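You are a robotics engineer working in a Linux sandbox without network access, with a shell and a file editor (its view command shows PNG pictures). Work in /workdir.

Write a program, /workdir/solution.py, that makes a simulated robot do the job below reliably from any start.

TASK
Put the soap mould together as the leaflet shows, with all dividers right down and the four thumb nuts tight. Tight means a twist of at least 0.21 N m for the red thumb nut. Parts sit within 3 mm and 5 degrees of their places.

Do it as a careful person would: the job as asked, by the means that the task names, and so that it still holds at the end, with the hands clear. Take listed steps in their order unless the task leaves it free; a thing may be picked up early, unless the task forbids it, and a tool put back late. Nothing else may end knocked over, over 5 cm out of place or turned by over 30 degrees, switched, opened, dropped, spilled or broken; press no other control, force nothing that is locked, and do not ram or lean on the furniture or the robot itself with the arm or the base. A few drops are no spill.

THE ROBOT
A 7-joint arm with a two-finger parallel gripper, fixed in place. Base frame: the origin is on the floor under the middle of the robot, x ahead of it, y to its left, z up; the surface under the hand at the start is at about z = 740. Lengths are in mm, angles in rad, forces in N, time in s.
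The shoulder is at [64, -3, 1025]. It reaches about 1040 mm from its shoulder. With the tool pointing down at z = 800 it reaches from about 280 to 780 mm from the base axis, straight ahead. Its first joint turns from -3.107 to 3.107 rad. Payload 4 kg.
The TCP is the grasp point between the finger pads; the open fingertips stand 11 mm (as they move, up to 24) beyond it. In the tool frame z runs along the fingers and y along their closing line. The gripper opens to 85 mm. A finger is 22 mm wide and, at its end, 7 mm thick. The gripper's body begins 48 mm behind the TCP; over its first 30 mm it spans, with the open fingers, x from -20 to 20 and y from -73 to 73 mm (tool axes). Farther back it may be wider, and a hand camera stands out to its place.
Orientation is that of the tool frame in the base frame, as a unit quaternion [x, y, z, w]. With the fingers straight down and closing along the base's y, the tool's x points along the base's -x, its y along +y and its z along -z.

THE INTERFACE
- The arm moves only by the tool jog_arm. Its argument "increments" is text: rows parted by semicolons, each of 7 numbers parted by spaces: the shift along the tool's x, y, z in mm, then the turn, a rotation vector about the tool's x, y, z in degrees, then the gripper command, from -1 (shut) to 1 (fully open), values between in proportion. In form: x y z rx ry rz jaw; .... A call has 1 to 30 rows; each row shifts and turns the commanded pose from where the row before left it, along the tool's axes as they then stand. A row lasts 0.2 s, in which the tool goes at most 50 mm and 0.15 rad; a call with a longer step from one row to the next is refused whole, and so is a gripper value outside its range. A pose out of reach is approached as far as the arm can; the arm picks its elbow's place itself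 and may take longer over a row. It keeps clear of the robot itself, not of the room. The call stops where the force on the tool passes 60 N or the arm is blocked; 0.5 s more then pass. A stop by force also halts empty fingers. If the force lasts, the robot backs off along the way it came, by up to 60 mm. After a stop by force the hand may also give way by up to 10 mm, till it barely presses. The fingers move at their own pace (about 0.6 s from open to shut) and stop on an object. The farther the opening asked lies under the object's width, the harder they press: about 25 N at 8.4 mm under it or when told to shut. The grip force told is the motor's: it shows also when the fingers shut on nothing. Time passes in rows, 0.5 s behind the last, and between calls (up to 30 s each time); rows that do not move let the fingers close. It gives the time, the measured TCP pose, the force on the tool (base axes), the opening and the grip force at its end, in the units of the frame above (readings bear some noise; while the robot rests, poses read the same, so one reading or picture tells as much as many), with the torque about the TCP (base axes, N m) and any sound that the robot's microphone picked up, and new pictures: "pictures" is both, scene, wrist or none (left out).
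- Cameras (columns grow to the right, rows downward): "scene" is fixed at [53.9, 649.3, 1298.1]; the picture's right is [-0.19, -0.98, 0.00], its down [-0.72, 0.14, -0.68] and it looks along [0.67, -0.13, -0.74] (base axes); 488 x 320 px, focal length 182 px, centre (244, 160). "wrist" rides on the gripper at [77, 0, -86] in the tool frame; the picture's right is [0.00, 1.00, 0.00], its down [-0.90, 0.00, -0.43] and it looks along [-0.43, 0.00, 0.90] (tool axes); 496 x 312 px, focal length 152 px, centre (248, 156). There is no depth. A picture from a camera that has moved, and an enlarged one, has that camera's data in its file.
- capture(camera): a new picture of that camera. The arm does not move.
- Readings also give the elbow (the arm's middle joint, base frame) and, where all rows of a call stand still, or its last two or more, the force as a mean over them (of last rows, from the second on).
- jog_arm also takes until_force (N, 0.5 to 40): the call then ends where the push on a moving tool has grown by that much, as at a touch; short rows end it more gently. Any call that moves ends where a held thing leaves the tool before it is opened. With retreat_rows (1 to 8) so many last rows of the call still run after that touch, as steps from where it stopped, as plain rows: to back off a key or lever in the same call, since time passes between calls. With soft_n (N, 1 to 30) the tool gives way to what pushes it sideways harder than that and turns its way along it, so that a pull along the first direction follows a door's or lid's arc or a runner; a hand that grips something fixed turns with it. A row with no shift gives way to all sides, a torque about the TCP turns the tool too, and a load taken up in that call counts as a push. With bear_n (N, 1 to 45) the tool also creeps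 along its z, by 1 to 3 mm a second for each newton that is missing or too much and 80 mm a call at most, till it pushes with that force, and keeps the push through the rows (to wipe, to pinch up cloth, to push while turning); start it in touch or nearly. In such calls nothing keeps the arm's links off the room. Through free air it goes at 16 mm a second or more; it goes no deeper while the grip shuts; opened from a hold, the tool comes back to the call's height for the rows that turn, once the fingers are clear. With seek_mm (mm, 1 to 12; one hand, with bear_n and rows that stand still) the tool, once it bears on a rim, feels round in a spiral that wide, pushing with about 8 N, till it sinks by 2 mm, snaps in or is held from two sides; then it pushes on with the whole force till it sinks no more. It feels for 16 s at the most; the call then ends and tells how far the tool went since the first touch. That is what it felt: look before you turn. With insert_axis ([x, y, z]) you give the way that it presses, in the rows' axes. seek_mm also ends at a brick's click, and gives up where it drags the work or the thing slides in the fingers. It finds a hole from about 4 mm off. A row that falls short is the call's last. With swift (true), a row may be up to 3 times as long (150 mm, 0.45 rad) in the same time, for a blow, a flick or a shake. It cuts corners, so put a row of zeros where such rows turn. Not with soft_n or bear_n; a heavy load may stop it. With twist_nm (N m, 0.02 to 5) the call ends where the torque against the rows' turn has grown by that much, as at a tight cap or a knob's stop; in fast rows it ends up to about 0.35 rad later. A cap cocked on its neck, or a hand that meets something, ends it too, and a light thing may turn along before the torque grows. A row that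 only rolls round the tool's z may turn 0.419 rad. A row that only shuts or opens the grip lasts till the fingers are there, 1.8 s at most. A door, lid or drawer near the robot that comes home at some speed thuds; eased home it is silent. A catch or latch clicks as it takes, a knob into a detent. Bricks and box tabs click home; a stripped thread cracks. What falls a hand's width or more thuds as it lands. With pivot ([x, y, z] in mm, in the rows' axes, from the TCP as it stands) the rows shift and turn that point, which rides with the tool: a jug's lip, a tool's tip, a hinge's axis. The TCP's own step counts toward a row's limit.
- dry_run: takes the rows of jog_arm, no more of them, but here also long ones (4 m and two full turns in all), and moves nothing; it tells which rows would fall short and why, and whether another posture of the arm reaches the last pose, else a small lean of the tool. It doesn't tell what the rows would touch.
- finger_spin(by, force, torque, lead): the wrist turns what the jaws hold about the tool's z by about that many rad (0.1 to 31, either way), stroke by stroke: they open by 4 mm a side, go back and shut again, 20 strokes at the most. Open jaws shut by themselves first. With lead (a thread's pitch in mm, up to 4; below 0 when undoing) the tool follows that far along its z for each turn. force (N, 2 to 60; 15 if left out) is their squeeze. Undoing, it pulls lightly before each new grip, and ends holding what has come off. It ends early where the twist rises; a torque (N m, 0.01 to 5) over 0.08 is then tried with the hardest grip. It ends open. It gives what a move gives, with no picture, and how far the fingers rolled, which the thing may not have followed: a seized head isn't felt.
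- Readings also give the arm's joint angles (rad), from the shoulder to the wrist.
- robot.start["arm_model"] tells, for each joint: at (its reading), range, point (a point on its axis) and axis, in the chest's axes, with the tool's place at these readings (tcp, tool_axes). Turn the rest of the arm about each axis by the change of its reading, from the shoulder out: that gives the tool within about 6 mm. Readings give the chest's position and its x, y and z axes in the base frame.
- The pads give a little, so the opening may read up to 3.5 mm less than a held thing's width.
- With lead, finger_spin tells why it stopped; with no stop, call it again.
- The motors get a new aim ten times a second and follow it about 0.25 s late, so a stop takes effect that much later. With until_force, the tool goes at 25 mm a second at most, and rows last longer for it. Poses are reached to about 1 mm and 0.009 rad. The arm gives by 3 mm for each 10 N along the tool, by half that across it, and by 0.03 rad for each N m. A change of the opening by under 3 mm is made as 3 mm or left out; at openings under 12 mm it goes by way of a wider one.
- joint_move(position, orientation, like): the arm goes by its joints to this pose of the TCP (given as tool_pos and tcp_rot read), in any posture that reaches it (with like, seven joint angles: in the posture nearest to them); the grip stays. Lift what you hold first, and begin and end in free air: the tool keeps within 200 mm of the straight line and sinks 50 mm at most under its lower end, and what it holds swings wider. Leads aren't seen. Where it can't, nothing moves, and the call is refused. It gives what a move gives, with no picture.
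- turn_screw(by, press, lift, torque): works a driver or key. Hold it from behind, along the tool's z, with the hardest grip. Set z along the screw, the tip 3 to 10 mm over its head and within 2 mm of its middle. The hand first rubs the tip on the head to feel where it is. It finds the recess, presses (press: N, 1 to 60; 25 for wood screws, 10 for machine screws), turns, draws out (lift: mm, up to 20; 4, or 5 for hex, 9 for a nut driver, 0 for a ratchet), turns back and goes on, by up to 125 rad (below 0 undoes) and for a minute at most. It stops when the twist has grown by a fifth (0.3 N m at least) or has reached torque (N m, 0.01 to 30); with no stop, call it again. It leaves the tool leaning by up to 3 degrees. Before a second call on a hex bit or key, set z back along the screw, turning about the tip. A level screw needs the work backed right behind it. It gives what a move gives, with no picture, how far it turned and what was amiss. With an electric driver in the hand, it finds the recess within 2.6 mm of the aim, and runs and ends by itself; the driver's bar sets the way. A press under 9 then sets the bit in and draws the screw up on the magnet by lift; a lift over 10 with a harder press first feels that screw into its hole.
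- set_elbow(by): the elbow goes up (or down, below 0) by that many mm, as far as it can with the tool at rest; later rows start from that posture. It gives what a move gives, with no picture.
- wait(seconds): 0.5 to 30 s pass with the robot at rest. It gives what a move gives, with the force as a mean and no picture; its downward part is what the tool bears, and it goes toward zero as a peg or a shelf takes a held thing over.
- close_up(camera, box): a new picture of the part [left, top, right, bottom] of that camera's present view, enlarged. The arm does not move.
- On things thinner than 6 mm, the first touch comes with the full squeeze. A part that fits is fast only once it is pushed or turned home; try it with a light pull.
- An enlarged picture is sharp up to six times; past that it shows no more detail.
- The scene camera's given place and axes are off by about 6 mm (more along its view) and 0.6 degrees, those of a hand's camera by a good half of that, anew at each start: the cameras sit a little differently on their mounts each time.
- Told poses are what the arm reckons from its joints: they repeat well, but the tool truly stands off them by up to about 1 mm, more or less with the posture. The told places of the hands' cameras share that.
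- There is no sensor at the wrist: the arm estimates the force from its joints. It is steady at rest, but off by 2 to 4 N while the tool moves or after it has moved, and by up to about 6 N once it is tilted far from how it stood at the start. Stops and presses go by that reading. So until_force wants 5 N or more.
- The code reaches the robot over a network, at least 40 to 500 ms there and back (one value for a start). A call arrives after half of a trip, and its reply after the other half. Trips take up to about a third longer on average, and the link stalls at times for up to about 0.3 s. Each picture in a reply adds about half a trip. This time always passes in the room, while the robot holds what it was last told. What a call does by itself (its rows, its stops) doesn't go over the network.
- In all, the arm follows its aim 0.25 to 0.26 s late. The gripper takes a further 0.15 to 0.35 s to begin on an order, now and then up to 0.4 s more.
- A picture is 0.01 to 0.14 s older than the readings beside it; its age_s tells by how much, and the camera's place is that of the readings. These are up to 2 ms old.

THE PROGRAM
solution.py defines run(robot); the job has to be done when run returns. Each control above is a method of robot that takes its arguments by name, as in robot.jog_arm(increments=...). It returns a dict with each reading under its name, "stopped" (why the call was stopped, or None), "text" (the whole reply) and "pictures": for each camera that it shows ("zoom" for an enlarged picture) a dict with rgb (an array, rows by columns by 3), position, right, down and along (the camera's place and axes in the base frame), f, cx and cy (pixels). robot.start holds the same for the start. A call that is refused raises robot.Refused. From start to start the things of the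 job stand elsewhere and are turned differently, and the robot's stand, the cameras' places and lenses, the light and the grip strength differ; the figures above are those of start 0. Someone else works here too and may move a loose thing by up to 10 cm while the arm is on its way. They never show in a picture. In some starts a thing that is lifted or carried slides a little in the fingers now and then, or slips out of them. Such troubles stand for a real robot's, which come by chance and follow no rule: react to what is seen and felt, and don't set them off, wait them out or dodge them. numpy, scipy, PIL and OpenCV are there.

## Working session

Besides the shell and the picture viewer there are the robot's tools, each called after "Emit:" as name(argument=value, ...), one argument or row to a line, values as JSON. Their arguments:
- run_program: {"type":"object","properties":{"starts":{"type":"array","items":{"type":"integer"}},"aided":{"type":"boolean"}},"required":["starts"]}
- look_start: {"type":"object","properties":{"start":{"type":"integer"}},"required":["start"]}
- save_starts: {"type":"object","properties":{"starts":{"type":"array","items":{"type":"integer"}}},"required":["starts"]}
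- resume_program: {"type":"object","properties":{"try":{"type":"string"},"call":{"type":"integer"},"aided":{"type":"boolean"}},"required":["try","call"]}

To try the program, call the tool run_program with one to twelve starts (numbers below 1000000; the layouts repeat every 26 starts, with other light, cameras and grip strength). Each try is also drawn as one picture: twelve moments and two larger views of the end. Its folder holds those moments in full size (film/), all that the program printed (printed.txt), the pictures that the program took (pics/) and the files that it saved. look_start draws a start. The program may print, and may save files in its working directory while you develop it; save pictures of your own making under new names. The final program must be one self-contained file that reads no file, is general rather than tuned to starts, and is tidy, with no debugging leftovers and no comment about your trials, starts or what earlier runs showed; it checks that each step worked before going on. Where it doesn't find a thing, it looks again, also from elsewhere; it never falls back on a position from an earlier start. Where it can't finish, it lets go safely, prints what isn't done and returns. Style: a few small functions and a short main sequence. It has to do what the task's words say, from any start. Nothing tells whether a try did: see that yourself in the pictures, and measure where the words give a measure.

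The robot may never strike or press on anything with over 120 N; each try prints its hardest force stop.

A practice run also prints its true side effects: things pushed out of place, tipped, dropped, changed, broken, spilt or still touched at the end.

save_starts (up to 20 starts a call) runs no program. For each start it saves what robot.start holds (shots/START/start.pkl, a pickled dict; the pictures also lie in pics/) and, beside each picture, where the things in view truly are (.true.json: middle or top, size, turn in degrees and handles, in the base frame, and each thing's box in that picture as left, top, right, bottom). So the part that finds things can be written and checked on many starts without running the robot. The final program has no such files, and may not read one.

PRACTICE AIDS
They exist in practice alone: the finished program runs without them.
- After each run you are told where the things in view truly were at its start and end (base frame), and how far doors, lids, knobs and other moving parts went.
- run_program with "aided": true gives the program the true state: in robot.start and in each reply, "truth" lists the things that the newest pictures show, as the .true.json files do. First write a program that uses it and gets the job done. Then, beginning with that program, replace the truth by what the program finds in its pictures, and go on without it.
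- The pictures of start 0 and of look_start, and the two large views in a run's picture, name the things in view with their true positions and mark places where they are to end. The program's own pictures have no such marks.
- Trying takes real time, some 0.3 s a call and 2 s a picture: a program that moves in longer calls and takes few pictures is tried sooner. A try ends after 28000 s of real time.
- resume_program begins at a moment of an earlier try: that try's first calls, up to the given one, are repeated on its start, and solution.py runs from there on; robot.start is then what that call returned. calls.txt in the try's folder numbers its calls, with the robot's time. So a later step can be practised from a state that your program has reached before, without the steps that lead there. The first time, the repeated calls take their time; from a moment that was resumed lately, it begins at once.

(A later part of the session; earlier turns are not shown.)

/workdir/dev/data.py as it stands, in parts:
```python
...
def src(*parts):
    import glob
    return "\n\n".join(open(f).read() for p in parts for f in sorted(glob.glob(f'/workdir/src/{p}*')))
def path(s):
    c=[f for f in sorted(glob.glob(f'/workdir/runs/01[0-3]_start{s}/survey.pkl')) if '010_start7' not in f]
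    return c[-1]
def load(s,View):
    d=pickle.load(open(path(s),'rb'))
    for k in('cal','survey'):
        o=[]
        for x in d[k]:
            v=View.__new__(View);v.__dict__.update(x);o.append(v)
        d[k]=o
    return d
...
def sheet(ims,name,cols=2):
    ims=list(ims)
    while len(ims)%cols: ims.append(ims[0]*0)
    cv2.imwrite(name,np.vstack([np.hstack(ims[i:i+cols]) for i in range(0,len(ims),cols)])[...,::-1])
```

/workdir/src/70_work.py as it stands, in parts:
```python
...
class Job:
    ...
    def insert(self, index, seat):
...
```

```bash
cd /workdir; cat src/70_work.py; cat dev/mk.sh dev/debug.py dev/aided.py dev/data.py
```

```text
# ---------------------------------------------------------------- planning

QUARTER_TURN = turn(z=np.pi / 2)
SEATS = ([(LONG_WALL, side @ shift(0, -76.5, 50)) for side in (np.eye(4), HALF_TURN)]
         + [(SHORT_WALL, side @ shift(96, 0, 50) @ QUARTER_TURN) for side in (np.eye(4), HALF_TURN)]
         + [(WHITE, side @ shift(0, 22.5, 48)) for side in (np.eye(4), HALF_TURN)]
         + [(BLUE, side @ shift(30, 0, 48) @ QUARTER_TURN) for side in (np.eye(4), HALF_TURN)]
         + [(BAR, side @ shift(112, 0, 62) @ QUARTER_TURN) for side in (np.eye(4), HALF_TURN)]
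         + [(NUT, shift(*POSTS[corner], 78)) for corner in (0, 3, 1, 2)])
GUIDES = {SHORT_WALL: LONG_WALL, WHITE: SHORT_WALL, BLUE: LONG_WALL}
GROOVES = {SHORT_WALL: (96, 4), WHITE: (22.5, 2), BLUE: (30, 4)}


def distances(points, boxes):
    """Distance from each point to the nearest box, below zero inside it."""
    outside = np.maximum(boxes[:, 0] - points[:, None], points[:, None] - boxes[:, 1])
    return (norm(np.maximum(outside, 0), axis=2) + np.minimum(outside.max(2), 0)).min(1)


def corners(boxes):
    return np.array([corner for each in boxes for corner in itertools.product(*each.T)])


def clearance(tool, opening, parts):
    """The least distance between the hand and the parts."""
    hand, least = hand_boxes(opening), 50.0
    for part in parts:
        if norm(part.pose[:2, 3] - tool[:2, 3]) < 300:
            between = inv(tool) @ part.pose
            least = min(least, distances(apply(between, part.shape.edges[:, 0]), hand).min(),
                        distances(apply(inv(between), corners(hand[3:])), part.shape.boxes).min())
    return least


def grasps(shape):
    """Tool poses in the part's frame, each with a cost."""
    flat = shape.size[2] < 20
    if shape is NUT:
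        places = [(0, angle * DEG, 0) for angle in range(0, 360, 15)]
    else:
        places = itertools.product((0, -15, 15, -30, 30, -45, 45), (0, np.pi), (0,) if flat else (0, -12 * DEG, -24 * DEG))
    for offset, facing, pitch in places:
        for depth in [shape.size[2] - 1.5] if flat else (30, 22):
            tip = shift(offset, 0, -depth) @ turn(z=facing) @ turn(y=-pitch) @ DOWN
            yield tip @ shift(z=-fingertip(shape.size[1])), abs(offset) / 15 + abs(pitch) / (8 * DEG) + 2 * (depth == 22)


def in_pads(hold):
    """The pose in the tool frame that a part takes once the pads have squared it up."""
    along, up = unit(hold[:3, 0] * [1, 0, 1]), unit(hold[:3, 2] * [1, 0, 1])
    along = unit(along - up * (along @ up)) if along.any() else np.cross([0, 1, 0], up)
    pose = shift(*hold[:3, 3] * [1, 0, 1])
    pose[:3, :3] = np.column_stack([along, np.cross(up, along), up])
    return pose


class Job:
    def __init__(self, robot):
        self.arm = Arm(robot)
        self.camera = Camera(self.arm)
        self.board, self.parts, self.seated = None, [], {}
        self.held = self.hold = None

    def others(self, part):
        return [other for other in self.parts if other is not part]

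    def carry_height(self):
        return self.board.pose[2, 3] + POST_HEIGHT + 70

    def travel(self, goal):
        reach = norm(self.board.pose[:2, 3] - self.arm.shoulder[:2]) - 40
        near = norm(goal[:2, 3] - self.arm.aim[:2, 3]) < 120 and norm(gap(goal, self.arm.aim)[3:]) < 30 * DEG
        self.arm.go(*self.arm.route(goal, self.carry_height(), np.inf if near else reach))

    def awkwardness(self, tool):
        """A cost for a tool pose that needs leaning or lies near the end of the wrist's turn."""
        lean = norm(gap(tool, self.arm.in_reach(tool))[3:]) / DEG
        return lean, max(abs(self.arm.polar(tool)[3]) / DEG - 125, 0) / 8

    def plan(self, part, seat):
        """The best grasp for taking the part to the seat: its cost, tool pose, opening, and the part's goal."""
        shape, options = part.shape, []
        flips = [np.eye(4)] if "wall" in shape.name else [np.eye(4), HALF_TURN]
        for (grasp, cost), flip in itertools.product(grasps(shape), flips):
            take, put = part.pose @ grasp, self.board.pose @ seat @ flip @ grasp
            lean, strain = self.awkwardness(take)
            cost += lean * (0.4 if shape is LONG_WALL else 2) + strain
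            if shape is not NUT:
                lean, strain = self.awkwardness(raised(put, shape.size[2] + 30))
                cost += lean * 10 + strain
            options.append((cost, take, put, flip))
        best = (np.inf,)
        for cost, take, put, flip in sorted(options, key=lambda option: option[0]):
            if cost >= best[0]:
                break
            leant = self.arm.in_reach(take)
            opening = shape.size[1] + 10 + 35 * abs(leant[2, 1])
            room = min(clearance(leant, opening, self.others(part)), 1.5 + 6 * (shape is NUT)
                       + clearance(put, shape.size[1] + 10, list(self.seated.values())) + 3 * (shape is BAR))
            best = min(best, (cost + 3 * max(3 - room, 0), leant, opening, seat @ flip), key=lambda option: option[0])
        return best

    def inspect(self, part, tool):
        """Looks at a loose part from above its grasp and corrects its pose."""
        self.travel(self.arm.in_reach(raised(tool, 120), part.pose[:3, 3]))
        views = self.camera.shoot(apply(part.pose, part.shape.edges[:, 0]), 3)
        spin = 0 if part.shape is NUT else 4
        quality = fit([part], views, self.parts, [7, 7, 0, 0, 0, spin], [7, 7, 0.1, 0, 0, spin])
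        if quality < 0.45:
            raise Trouble(f"the {part.shape.name} is not where it was")

    def take(self, part, seat):
        arm = self.arm
        self.inspect(part, self.plan(part, seat)[1])
        _, tool, opening, seat = self.plan(part, seat)
        arm.grip(opening)
        self.travel(arm.in_reach(raised(tool, part.shape.size[2] + 45), part.pose[:3, 3]))
        arm.go(arm.in_reach(tool @ shift(z=-min(part.shape.size[2], 30) - 8)))
        if arm.feel(tool, force=8, step=4):
            arm.go(tool @ shift(z=-40))
            raise Trouble(f"the fingers met something at the {part.shape.name}")
        arm.grip(0)
        if abs(arm.width - part.shape.size[1] + 1) > 3:
            raise Trouble(f"the fingers missed the {part.shape.name}")
        self.held, self.hold = part, in_pads(inv(arm.pose) @ part.pose)
        self.measure_hold(self.camera.shoot(apply(arm.pose @ self.hold, part.shape.edges[:, 0]), 2))
        arm.go(arm.in_reach(arm.aim @ shift(z=-25)), step=8)
        return seat

    def measure_hold(self, views):
        part, spin = self.held, 0 if self.held.shape is NUT else 0.3
        part.pose = views[0].tool @ self.hold
        quality = fit([part], views, [], [1.1, 1.1, 0, 0, 0, 0], [0.5, 0.5, 0.2, 0.05, 0.1, spin])
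        self.hold = inv(views[0].tool) @ part.pose
        return quality

    def measure_board(self, views, span):
        return fit([self.board, *self.seated.values()], views, self.parts,
                   [span, span, 0, 0, 0, span / 2], [span, span, 0.1, 0.01, 0.01, span / 2])

    def goal(self, shape, seat, views):
        """Where the part has to go: over the posts, or in line with the grooves as they stand."""
        goal = self.board.pose @ seat
        if shape in GUIDES:
            ends = []
            for guide in self.seated.values():
                if guide.shape is GUIDES[shape]:
                    fit([guide], views, self.parts, [0] * 6, [0.3, 0.3, 0, 0, 0, 0.1])
                    x, y = GROOVES[shape]
                    grooves = apply(inv(goal) @ guide.pose, [[x, y, 0], [-x, y, 0]])
                    ends.append(grooves[abs(grooves[:, 1]).argmin()])
            slope = np.subtract(*ends)
            goal = goal @ shift(*np.mean(ends, 0)[:2]) @ turn(z=np.arctan(slope[1] / slope[0]))
        return goal

    def align(self, seat, height):
        """Brings the held part over its seat, and returns the tool pose at which it will be home."""
        arm, shape = self.arm, self.held.shape
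        goal = self.board.pose @ seat
        self.travel(arm.in_reach(raised(goal @ inv(self.hold), POST_HEIGHT + 15 - seat[2, 3] + shape.size[2])))
        for span in (8, 2):
            held = apply(arm.pose @ self.hold, shape.edges[:, 0])
            views = self.camera.shoot(np.r_[held, apply(self.board.pose, BOARD.edges[:, 0])], 2)
            if self.measure_hold(views) < 0.2:
                raise Trouble(f"the {shape.name} is not in the hand as it was")
            if self.measure_board(views, span) < 0.4:
                raise Trouble("the board is not where it was")
            home = self.goal(shape, seat, views) @ inv(self.hold)
            arm.go(arm.in_reach(raised(home, height + 4)), step=10)
        return home

    def insert(self, index, seat):
        arm, part = self.arm, self.held
        entry = (POST_HEIGHT if part.shape not in GUIDES else 50) - seat[2, 3] + part.shape.size[2]
        home = self.align(seat, entry)
        for across, along in ((0, 0), (0.7, 0), (-0.7, 0), (0, 0.8), (0, -0.8), (1.3, 0), (-1.3, 0)):
            aside = shift(*(self.board.pose @ seat)[:3, :3] @ [along, across, 0]) @ home
            arm.go(raised(aside, entry + 2))
            if not arm.feel(raised(aside, entry - 5), force=6, step=1):
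                break
        else:
            raise Trouble(f"the {part.shape.name} does not go in")
        arm.feel(raised(home, 4), force=12, step=4)
        arm.feel(raised(home, -2.5), force=10, step=1.5)
        self.let_go()
        self.seated[index] = part

    def screw(self, index, seat):
        arm, part = self.arm, self.held
        self.hold = self.hold @ turn(z=heading(inv(self.hold) @ DOWN))
        seat = seat @ turn(z=arm.bearing((self.board.pose @ seat)[:3, 3]) - heading(self.board.pose @ seat) + np.pi / 2)
        home = self.align(seat, 14)
        arm.feel(raised(home, 6), force=6, step=1)
        for _ in range(8):
            arm.read(arm.robot.finger_spin(by=31, force=15, torque=0.3, lead=1))
            arm.resync()
            if arm.reply["stopped"]:
                break
        self.let_go()
        self.seated[index] = part

    def let_go(self):
        arm, part = self.arm, self.held
        part.pose, self.held = arm.pose @ self.hold, None
        arm.grip(part.shape.size[1] + 10)
        arm.resync()
        arm.go(arm.in_reach(raised(arm.aim, 40)), step=10)

    def overview(self):
        """Views of the whole mould from two places above it."""
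        middle, views = self.board.pose[:3, 3], []
        facing = self.arm.bearing(middle) + wrap(2 * (heading(self.board.pose) + np.pi / 2 - self.arm.bearing(middle))) / 2
        tools = [shift(*middle) @ turn(z=facing) @ shift(-70, side, 180) @ DOWN for side in (-70, 70)]
        for tool in sorted(tools, key=lambda tool: norm(tool[:3, 3] - self.arm.aim[:3, 3])):
            self.travel(self.arm.in_reach(tool, middle))
            views += self.camera.shoot(apply(self.board.pose, BOARD.edges[:, 0]), 3)
        return views

    def review(self, last):
        views = self.overview()
        self.measure_board(views, 3)
        fit([last], views, self.parts, [2, 2, 0, 0, 0, 0], [2, 2, 1, 0, 0.5, 0 if last.shape is NUT else 1])
        for part in [self.board, *self.seated.values()]:
            fit([part], views, self.parts, [0] * 6, [1, 1, 0.1, 0, 0, 0 if part.shape is NUT else 0.5])

    def calibrate(self):
        views, middle = [], self.board.pose[:3, 3]
        points = apply(self.board.pose, BOARD.edges[:, 0])
        for facing, lean, back, height in ((-130, 0, 0, 200), (-60, 0, 180, 220), (0, -30, 0, 200), (60, 0, 180, 220), (130, 0, 0, 200)):
            tool = shift(*middle) @ turn(z=self.arm.bearing(middle)) @ shift(-back) @ turn(z=facing * DEG) @ turn(y=lean * DEG)
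            self.travel(self.arm.in_reach(tool @ shift(-70, 0, height) @ DOWN, middle))
            views += self.camera.shoot(points, 2)
        return calibrate(self.camera, self.board, views)
#!/bin/bash
cd /workdir; out=""
for f in src/*.py "$@"; do cat $f; echo; echo; done | python -c "import sys;print(sys.stdin.read().rstrip())" > solution.py
python -m py_compile solution.py
import pickle,time
np.set_printoptions(suppress=True,linewidth=200,precision=2)
U=np.array([1,1,1,DEG,DEG,DEG]);LOG=[];JOB=[None];T0=time.time()
def say(*a): print(f'[{JOB[0].arm.reply.get("time_s",0):.0f}]',*a)
_fit=fit
VIEWS={}
def fit(group,views,others,span,spread):
    part=group[0];g0=[(p.shape.name,p.pose) for p in group];p0=part.pose;q=_fit(group,views,others,span,spread)
    if VERBOSE or np.any(span) or q<.5: say('  fit',len(LOG),part.shape.name,'q%.2f'%q,gap(p0,part.pose)/U,'n',len(views))
    for v in views:
        if not hasattr(v,'rec'): v.rec={k:x for k,x in v.__dict__.items() if k!='edges'}
    LOG.append(dict(shape=part.shape.name,p0=p0,p1=part.pose,group=g0,views=[v.rec for v in views],others=[(o.shape.name,o.pose) for o in others if o is not part],span=span,spread=spread,q=q))
    return q
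VERBOSE=False
_feel=Arm.feel
def feel(self,*poses,**k):
    r=_feel(self,*poses,**k);say('  feel',k,r,'left',(poses[-1][:3,3]-self.pose[:3,3]),'F',self.force,'T',self.reply['ft_torque'],'w',self.width);return r
Arm.feel=feel
_grip=Arm.grip
def grip(self,o):
    _grip(self,o);say('  grip',round(o,1),self.width,self.reply['gripper_force'],'F',self.force)
Arm.grip=grip
def watch(robot):
    for name in('jog_arm','finger_spin','joint_move','wait'):
        def w(f=getattr(robot,name),name=name,**k):
            r=f(**k);CALLS[0]+=1
            if name=='finger_spin' or any(x in r['text'].lower() for x in('thud','click','crack','sound','slid','slip','left the')): say('  TEXT',name,r['text'][:900].replace('\n',' | '))
            elif r['stopped'] and 'as much as was asked' not in r['stopped']: say('  STOP',r['stopped'])
            return r
        setattr(robot,name,w)
    oc=robot.close_up
    def cu(**k):
        r=oc(**k);j=JOB[0]
        if j.held and 'truth' in r and j.arm.reply is not LAST[0]:
            c=apply(j.arm.pose@j.hold,[0,0,-j.held.shape.size[2]/2])
            T=[t for t in r['truth'] if t['name'].split()[-1]==j.held.shape.name.split()[-1] and norm(c-t['centre'])<25]
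            if T:
                LAST[0]=j.arm.reply;t=min(T,key=lambda t:norm(c-t['centre']));d=(np.array(t['centre'])-c)@j.arm.pose[:3,:3]
                say('  TRUEHOLD' if norm(d)<2.2 else '  SLIP?',d,t['size'],t['foot_top_z'])
        return r
    robot.close_up=cu
LAST=[None];CALLS=[0]
def truth_parts(T):
    names={'soap mould board':BOARD,'long mould wall':LONG_WALL,'short mould wall':SHORT_WALL,'white divider':WHITE,'blue divider':BLUE,'clamp bar':BAR,'red thumb nut':NUT,'divider holder':HOLDER}
    return [Part(names[t['name']],shift(*t['centre'][:2],760 if 'board' in t['name'] else t['foot_top_z'][1])@turn(z=np.radians(t['yaw']+180))) for t in T if t['name'] in names]
def dump(): pickle.dump(LOG,open('fits.pkl','wb'));print('real',round(time.time()-T0))

SH={s.name:s for s in(BOARD,LONG_WALL,SHORT_WALL,WHITE,BLUE,BAR,NUT,HOLDER)}
def save_state(job,name):
    pickle.dump(dict(parts=[(p.shape.name,p.pose) for p in job.parts],seated={k:job.parts.index(p) for k,p in job.seated.items()},mount=job.camera.mount,told=job.camera.told_mount,pic=job.camera.picture,aim=job.arm.aim,jaw=job.arm.jaw,start=job.arm.robot.start),open(name,'wb'))
    say('STATE',name,'calls',CALLS[0],job.arm.reply['time_s'])
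def load_state(robot,name):
    d=pickle.load(open(name,'rb'));now=robot.start;robot.start=d['start'];job=Job(robot);job.arm.read(now)
    job.parts=[Part(SH[n],p) for n,p in d['parts']];job.seated={k:job.parts[i] for k,i in d['seated'].items()};job.board=[p for p in job.parts if p.shape is BOARD][0]
    job.camera.mount=d['mount'];job.arm.aim=d['aim'];job.arm.jaw=d['jaw'];job.arm.samples=8
    return job
def run(robot):
    job=Job(robot);JOB[0]=job;watch(robot)
    job.parts=truth_parts(robot.start['truth']);job.board=[p for p in job.parts if p.shape is BOARD][0]
    print(len(job.parts))
    try:
        job.arm.straighten();say('cal',job.calibrate(),gap(job.camera.told_mount,job.camera.mount)/U)
        for p in job.parts:
            if p is not job.board: p.pose=raised(p.pose,job.board.pose[2,3]-760)
        for i,(shape,seat) in enumerate(SEATS[:10]):
            part=min([p for p in job.parts if p.shape is shape and p not in job.seated.values()],key=lambda p:job.plan(p,seat)[0])
            pl=job.plan(part,seat);say('PART',i,shape.name,'cost',round(pl[0],1),gap(part.pose@DOWN,pl[1])/U)
            s=job.take(part,seat)
            (job.screw if shape is NUT else job.insert)(i,s)
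            job.review(part);say('placed',gap(job.board.pose@s,part.pose)/U);save_state(job,f'state{i}.pkl')
    finally: dump()
import pickle,glob,sys,numpy as np,cv2
np.set_printoptions(suppress=True,linewidth=200,precision=2)
def src(*parts):
    import glob
    return "\n\n".join(open(f).read() for p in parts for f in sorted(glob.glob(f'/workdir/src/{p}*')))
def path(s):
    c=[f for f in sorted(glob.glob(f'/workdir/runs/01[0-3]_start{s}/survey.pkl')) if '010_start7' not in f]
    return c[-1]
def load(s,View):
    d=pickle.load(open(path(s),'rb'))
    for k in('cal','survey'):
        o=[]
        for x in d[k]:
            v=View.__new__(View);v.__dict__.update(x);o.append(v)
        d[k]=o
    return d
def truth_parts(T,g):
    names={'soap mould board':'BOARD','long mould wall':'LONG_WALL','short mould wall':'SHORT_WALL','white divider':'WHITE','blue divider':'BLUE','clamp bar':'BAR','red thumb nut':'NUT','divider holder':'HOLDER'}
    out=[]
    for t in T:
        if t['name'] in names:
            z=760 if 'board' in t['name'] else t['foot_top_z'][1]
            out.append(g['Part'](g[names[t['name']]],g['shift'](*t['centre'][:2],z)@g['turn'](z=np.radians(t['yaw']))))
    return out
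class Cam: pass
def overlay(view,parts,g,show=None,up=2):
    im=cv2.resize(view.image,None,fx=up,fy=up,interpolation=cv2.INTER_CUBIC).copy()
    for p in (show or parts):
        s=g['Sight'](view,p,parts)
        if len(s.points)<1: continue
        m=s.misses(2)
        for px,mm in zip(s.pixels,m):
            c=(255,0,0) if not np.isfinite(mm) else (0,255,0) if abs(mm)<1 else (255,255,0)
            cv2.circle(im,(int((px[0]*up-.5)*16),int((px[1]*up-.5)*16)),20,c,-1,cv2.LINE_AA,4)
    return im
def sheet(ims,name,cols=2):
    ims=list(ims)
    while len(ims)%cols: ims.append(ims[0]*0)
    cv2.imwrite(name,np.vstack([np.hstack(ims[i:i+cols]) for i in range(0,len(ims),cols)])[...,::-1])
```

```bash
cd /workdir; cat dev/collect.py dev/t4.py dev/t7.py; cat > /tmp/a.py <<'E'
import sys;sys.path.insert(0,'/workdir/dev')
from data import *
exec(src('1','2','3','4','5'))
d=load(3,View);print(d.keys(),len(d['survey']))
f=pickle.load(open('dev/fitted3.pkl','rb'));print(type(f), f if not isinstance(f,dict) else f.keys())
V=d['survey']
for v in V[:8]: print(v.image.shape,v.focal,v.centre)
ims=[cv2.resize(v.image,None,fx=.6,fy=.6,interpolation=cv2.INTER_AREA) for v in V]
sheet(ims,'v1.png',4)
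E
python /tmp/a.py
```

```text
import pickle
def run(robot):
    arm=Arm(robot);cam=Camera(arm)
    b=[t for t in robot.start['truth'] if t['name']=='soap mould board'][0]
    a0=arm.bearing(b['centre']);out=dict(survey=[],cal=[],truth={},start=robot.start)
    def note(r):
        for t in r.get('truth',[]): out['truth'][(t['name'],tuple(t['centre']))]=t
    note(robot.start)
    def chk(t):
        if norm(gap(t,arm.pose)[:3])>2: print('short',gap(t,arm.pose).round(1),arm.reply['joint angles'])
    oc=robot.close_up
    def cu(**k):
        r=oc(**k);note(r);return r
    robot.close_up=cu
    arm.straighten();print(arm.reply['joint angles'],arm.reply['stopped'])
    B=shift(*b['centre'][:2],760)@turn(z=b['yaw']*DEG)
    pts=apply(B,[[x,y,0] for x in np.linspace(-140,140,9) for y in np.linspace(-100,100,9)])
    for facing,lean,h in ((-130,0,250),(-45,0,200),(45,0,250),(130,0,200),(0,-30,230),(-90,15,200)):
        t=shift(*B[:3,3])@turn(z=a0+facing*DEG)@turn(y=lean*DEG)@shift(-45,0,h-60)@DOWN
        t=arm.in_reach(t,B[:3,3])
        arm.go(*arm.route(t,900));out['cal']+=cam.shoot(pts,2)
        chk(t)
    for radius,lean,turns in ((380,0,(-42,0,42)),(620,-15,(42,14,-14,-42))):
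        for d in turns:
            t=arm.in_reach(arm.cartesian([radius,a0+d*DEG,1085,0,0,lean*DEG,0]))
            arm.go(*arm.route(t,1085))
            out['survey']+=[cam.tile([u,v,u+165,v+104]) for u in (83,248) for v in (0,104)]
            chk(t)
    for k in('cal','survey'): out[k]=[v.__dict__ for v in out[k]]
    out['mount']=cam.told_mount
    pickle.dump(out,open('survey.pkl','wb'))
from data import *
import time
exec(src('10','20','30','40','50'))
rng=np.random.default_rng(0);R={}
for s in map(int,sys.argv[1:]):
    d=load(s,View);P=truth_parts(d['truth'].values(),globals())
    cam=Cam();cam.mount=cam.told_mount=d['mount']
    b=[p for p in P if p.shape is BOARD][0];t0=b.pose;t=time.time()
    q=calibrate(cam,b,d['cal']);m0=cam.mount
    for v in d['survey']: v.pose=v.tool@cam.mount
    q=calibrate(cam,b,d['cal']+d['survey'])
    print(s,'cal',round(q,2),gap(m0,cam.mount)/[1,1,1,DEG,DEG,DEG],'board',(gap(t0,b.pose)/[1,1,1,DEG,DEG,DEG])[[0,1,2,5]],round(time.time()-t,1))
    for p in P:
        if p is b: continue
        t0=p.pose;res=[]
        n=twist(rng.uniform(-1,1,6)*[5,3,0,0,0,2*DEG])
        for f in (np.eye(4),HALF_TURN):
            p.pose=t0@n@f
            q=fit(p,d['survey'],P,[8,8,0,0,0,0 if p.shape is NUT else 4],[8,8,1,0,0,0 if p.shape is NUT else 4]);res.append((q,p.pose,(gap(t0@f,p.pose)/[1,1,1,DEG,DEG,DEG])[[0,1,2,5]]))
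            if 'wall' not in p.shape.name: break
        best=max(res,key=lambda r:r[0]);p.pose=best[1]
        R.setdefault(p.shape.name,[]).append([s,res[0][0],res[-1][0],*best[2]])
for k,v in R.items():
    v=np.array(v);print(k,'q',np.percentile(v[:,1:3].max(1),[0,10,50]),'other',np.percentile(v[:,1:3].min(1),[50,100]),'mindiff',abs(v[:,1]-v[:,2]).min().round(2),'first',(v[:,1]>v[:,2]).mean().round(2),'mean',v[:,3:].mean(0),'sd',v[:,3:].std(0),'max',abs(v[:,3:]).max(0))
if len(sys.argv)==2: sheet([overlay(v,P,globals(),up=2) for v in [d['survey'][i] for i in (4,5,14,17,22,23,24,25)]],'/workdir/v1.png',2)
from data import *
exec(src('10','20','30','40','50'))
print(cv2.__version__,hasattr(cv2,'createLineSegmentDetector'))
C={}
for s in range(26):
    d=load(s,View);P=truth_parts(d['truth'].values(),globals())
    cam=Cam();cam.mount=cam.told_mount=d['mount']
    b=[p for p in P if p.shape is BOARD][0]
    calibrate(cam,b,d['cal'])
    for v in d['survey']: v.pose=v.tool@cam.mount
    calibrate(cam,b,d['cal']+d['survey'])
    for p in P:
        if p is not b:
            if 'wall' in p.shape.name: p.pose=p.pose@HALF_TURN
            fit([p],d['survey'],P,[2,2,0,0,0,0 if p.shape is NUT else 1],[2,2,.5,0,0,0 if p.shape is NUT else 1])
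    pickle.dump(dict(mount=cam.mount,parts=[(p.shape.name,p.pose) for p in P]),open(f'/workdir/dev/fitted{s}.pkl','wb'))
    for v in d['survey']:
        for p in P:
            for name,q in ([('pink',[[0,0,0]]),('rim',[[0,85,0]]),('table',[[0,-125,-20]])] if p is b else [(p.shape.name,[[8,0,0]])]):
                w=apply(p.pose,q);px=v.project(w)[0]
                if v.contains(px)[0] and not hidden(v.pose[:3,3],w,v.tool,hand_boxes(85)[2:],[2,2,2])[0]:
                    c=np.log(v.colours(px[None])[0,0]+20);C.setdefault(name,[]).append([c[0]-c[1],c[2]-c[1],np.exp(c[1])-20])
for k,v in C.items():
    v=np.array(v);print(k.ljust(14),len(v),*[np.percentile(v[:,i],[1,10,50,90,99]) for i in range(3)])
dict_keys(['survey', 'cal', 'truth', 'start', 'mount']) 28
<class 'dict'> dict_keys(['mount', 'parts'])
(312, 496, 3) 454.6 [495.5 468. ]
(312, 496, 3) 454.6 [495.5 156. ]
(312, 496, 3) 454.6 [  0.5 468. ]
(312, 496, 3) 454.6 [  0.5 156. ]
(312, 496, 3) 454.6 [495.5 468. ]
(312, 496, 3) 454.6 [495.5 156. ]
(312, 496, 3) 454.6 [  0.5 468. ]
(312, 496, 3) 454.6 [  0.5 156. ]
```

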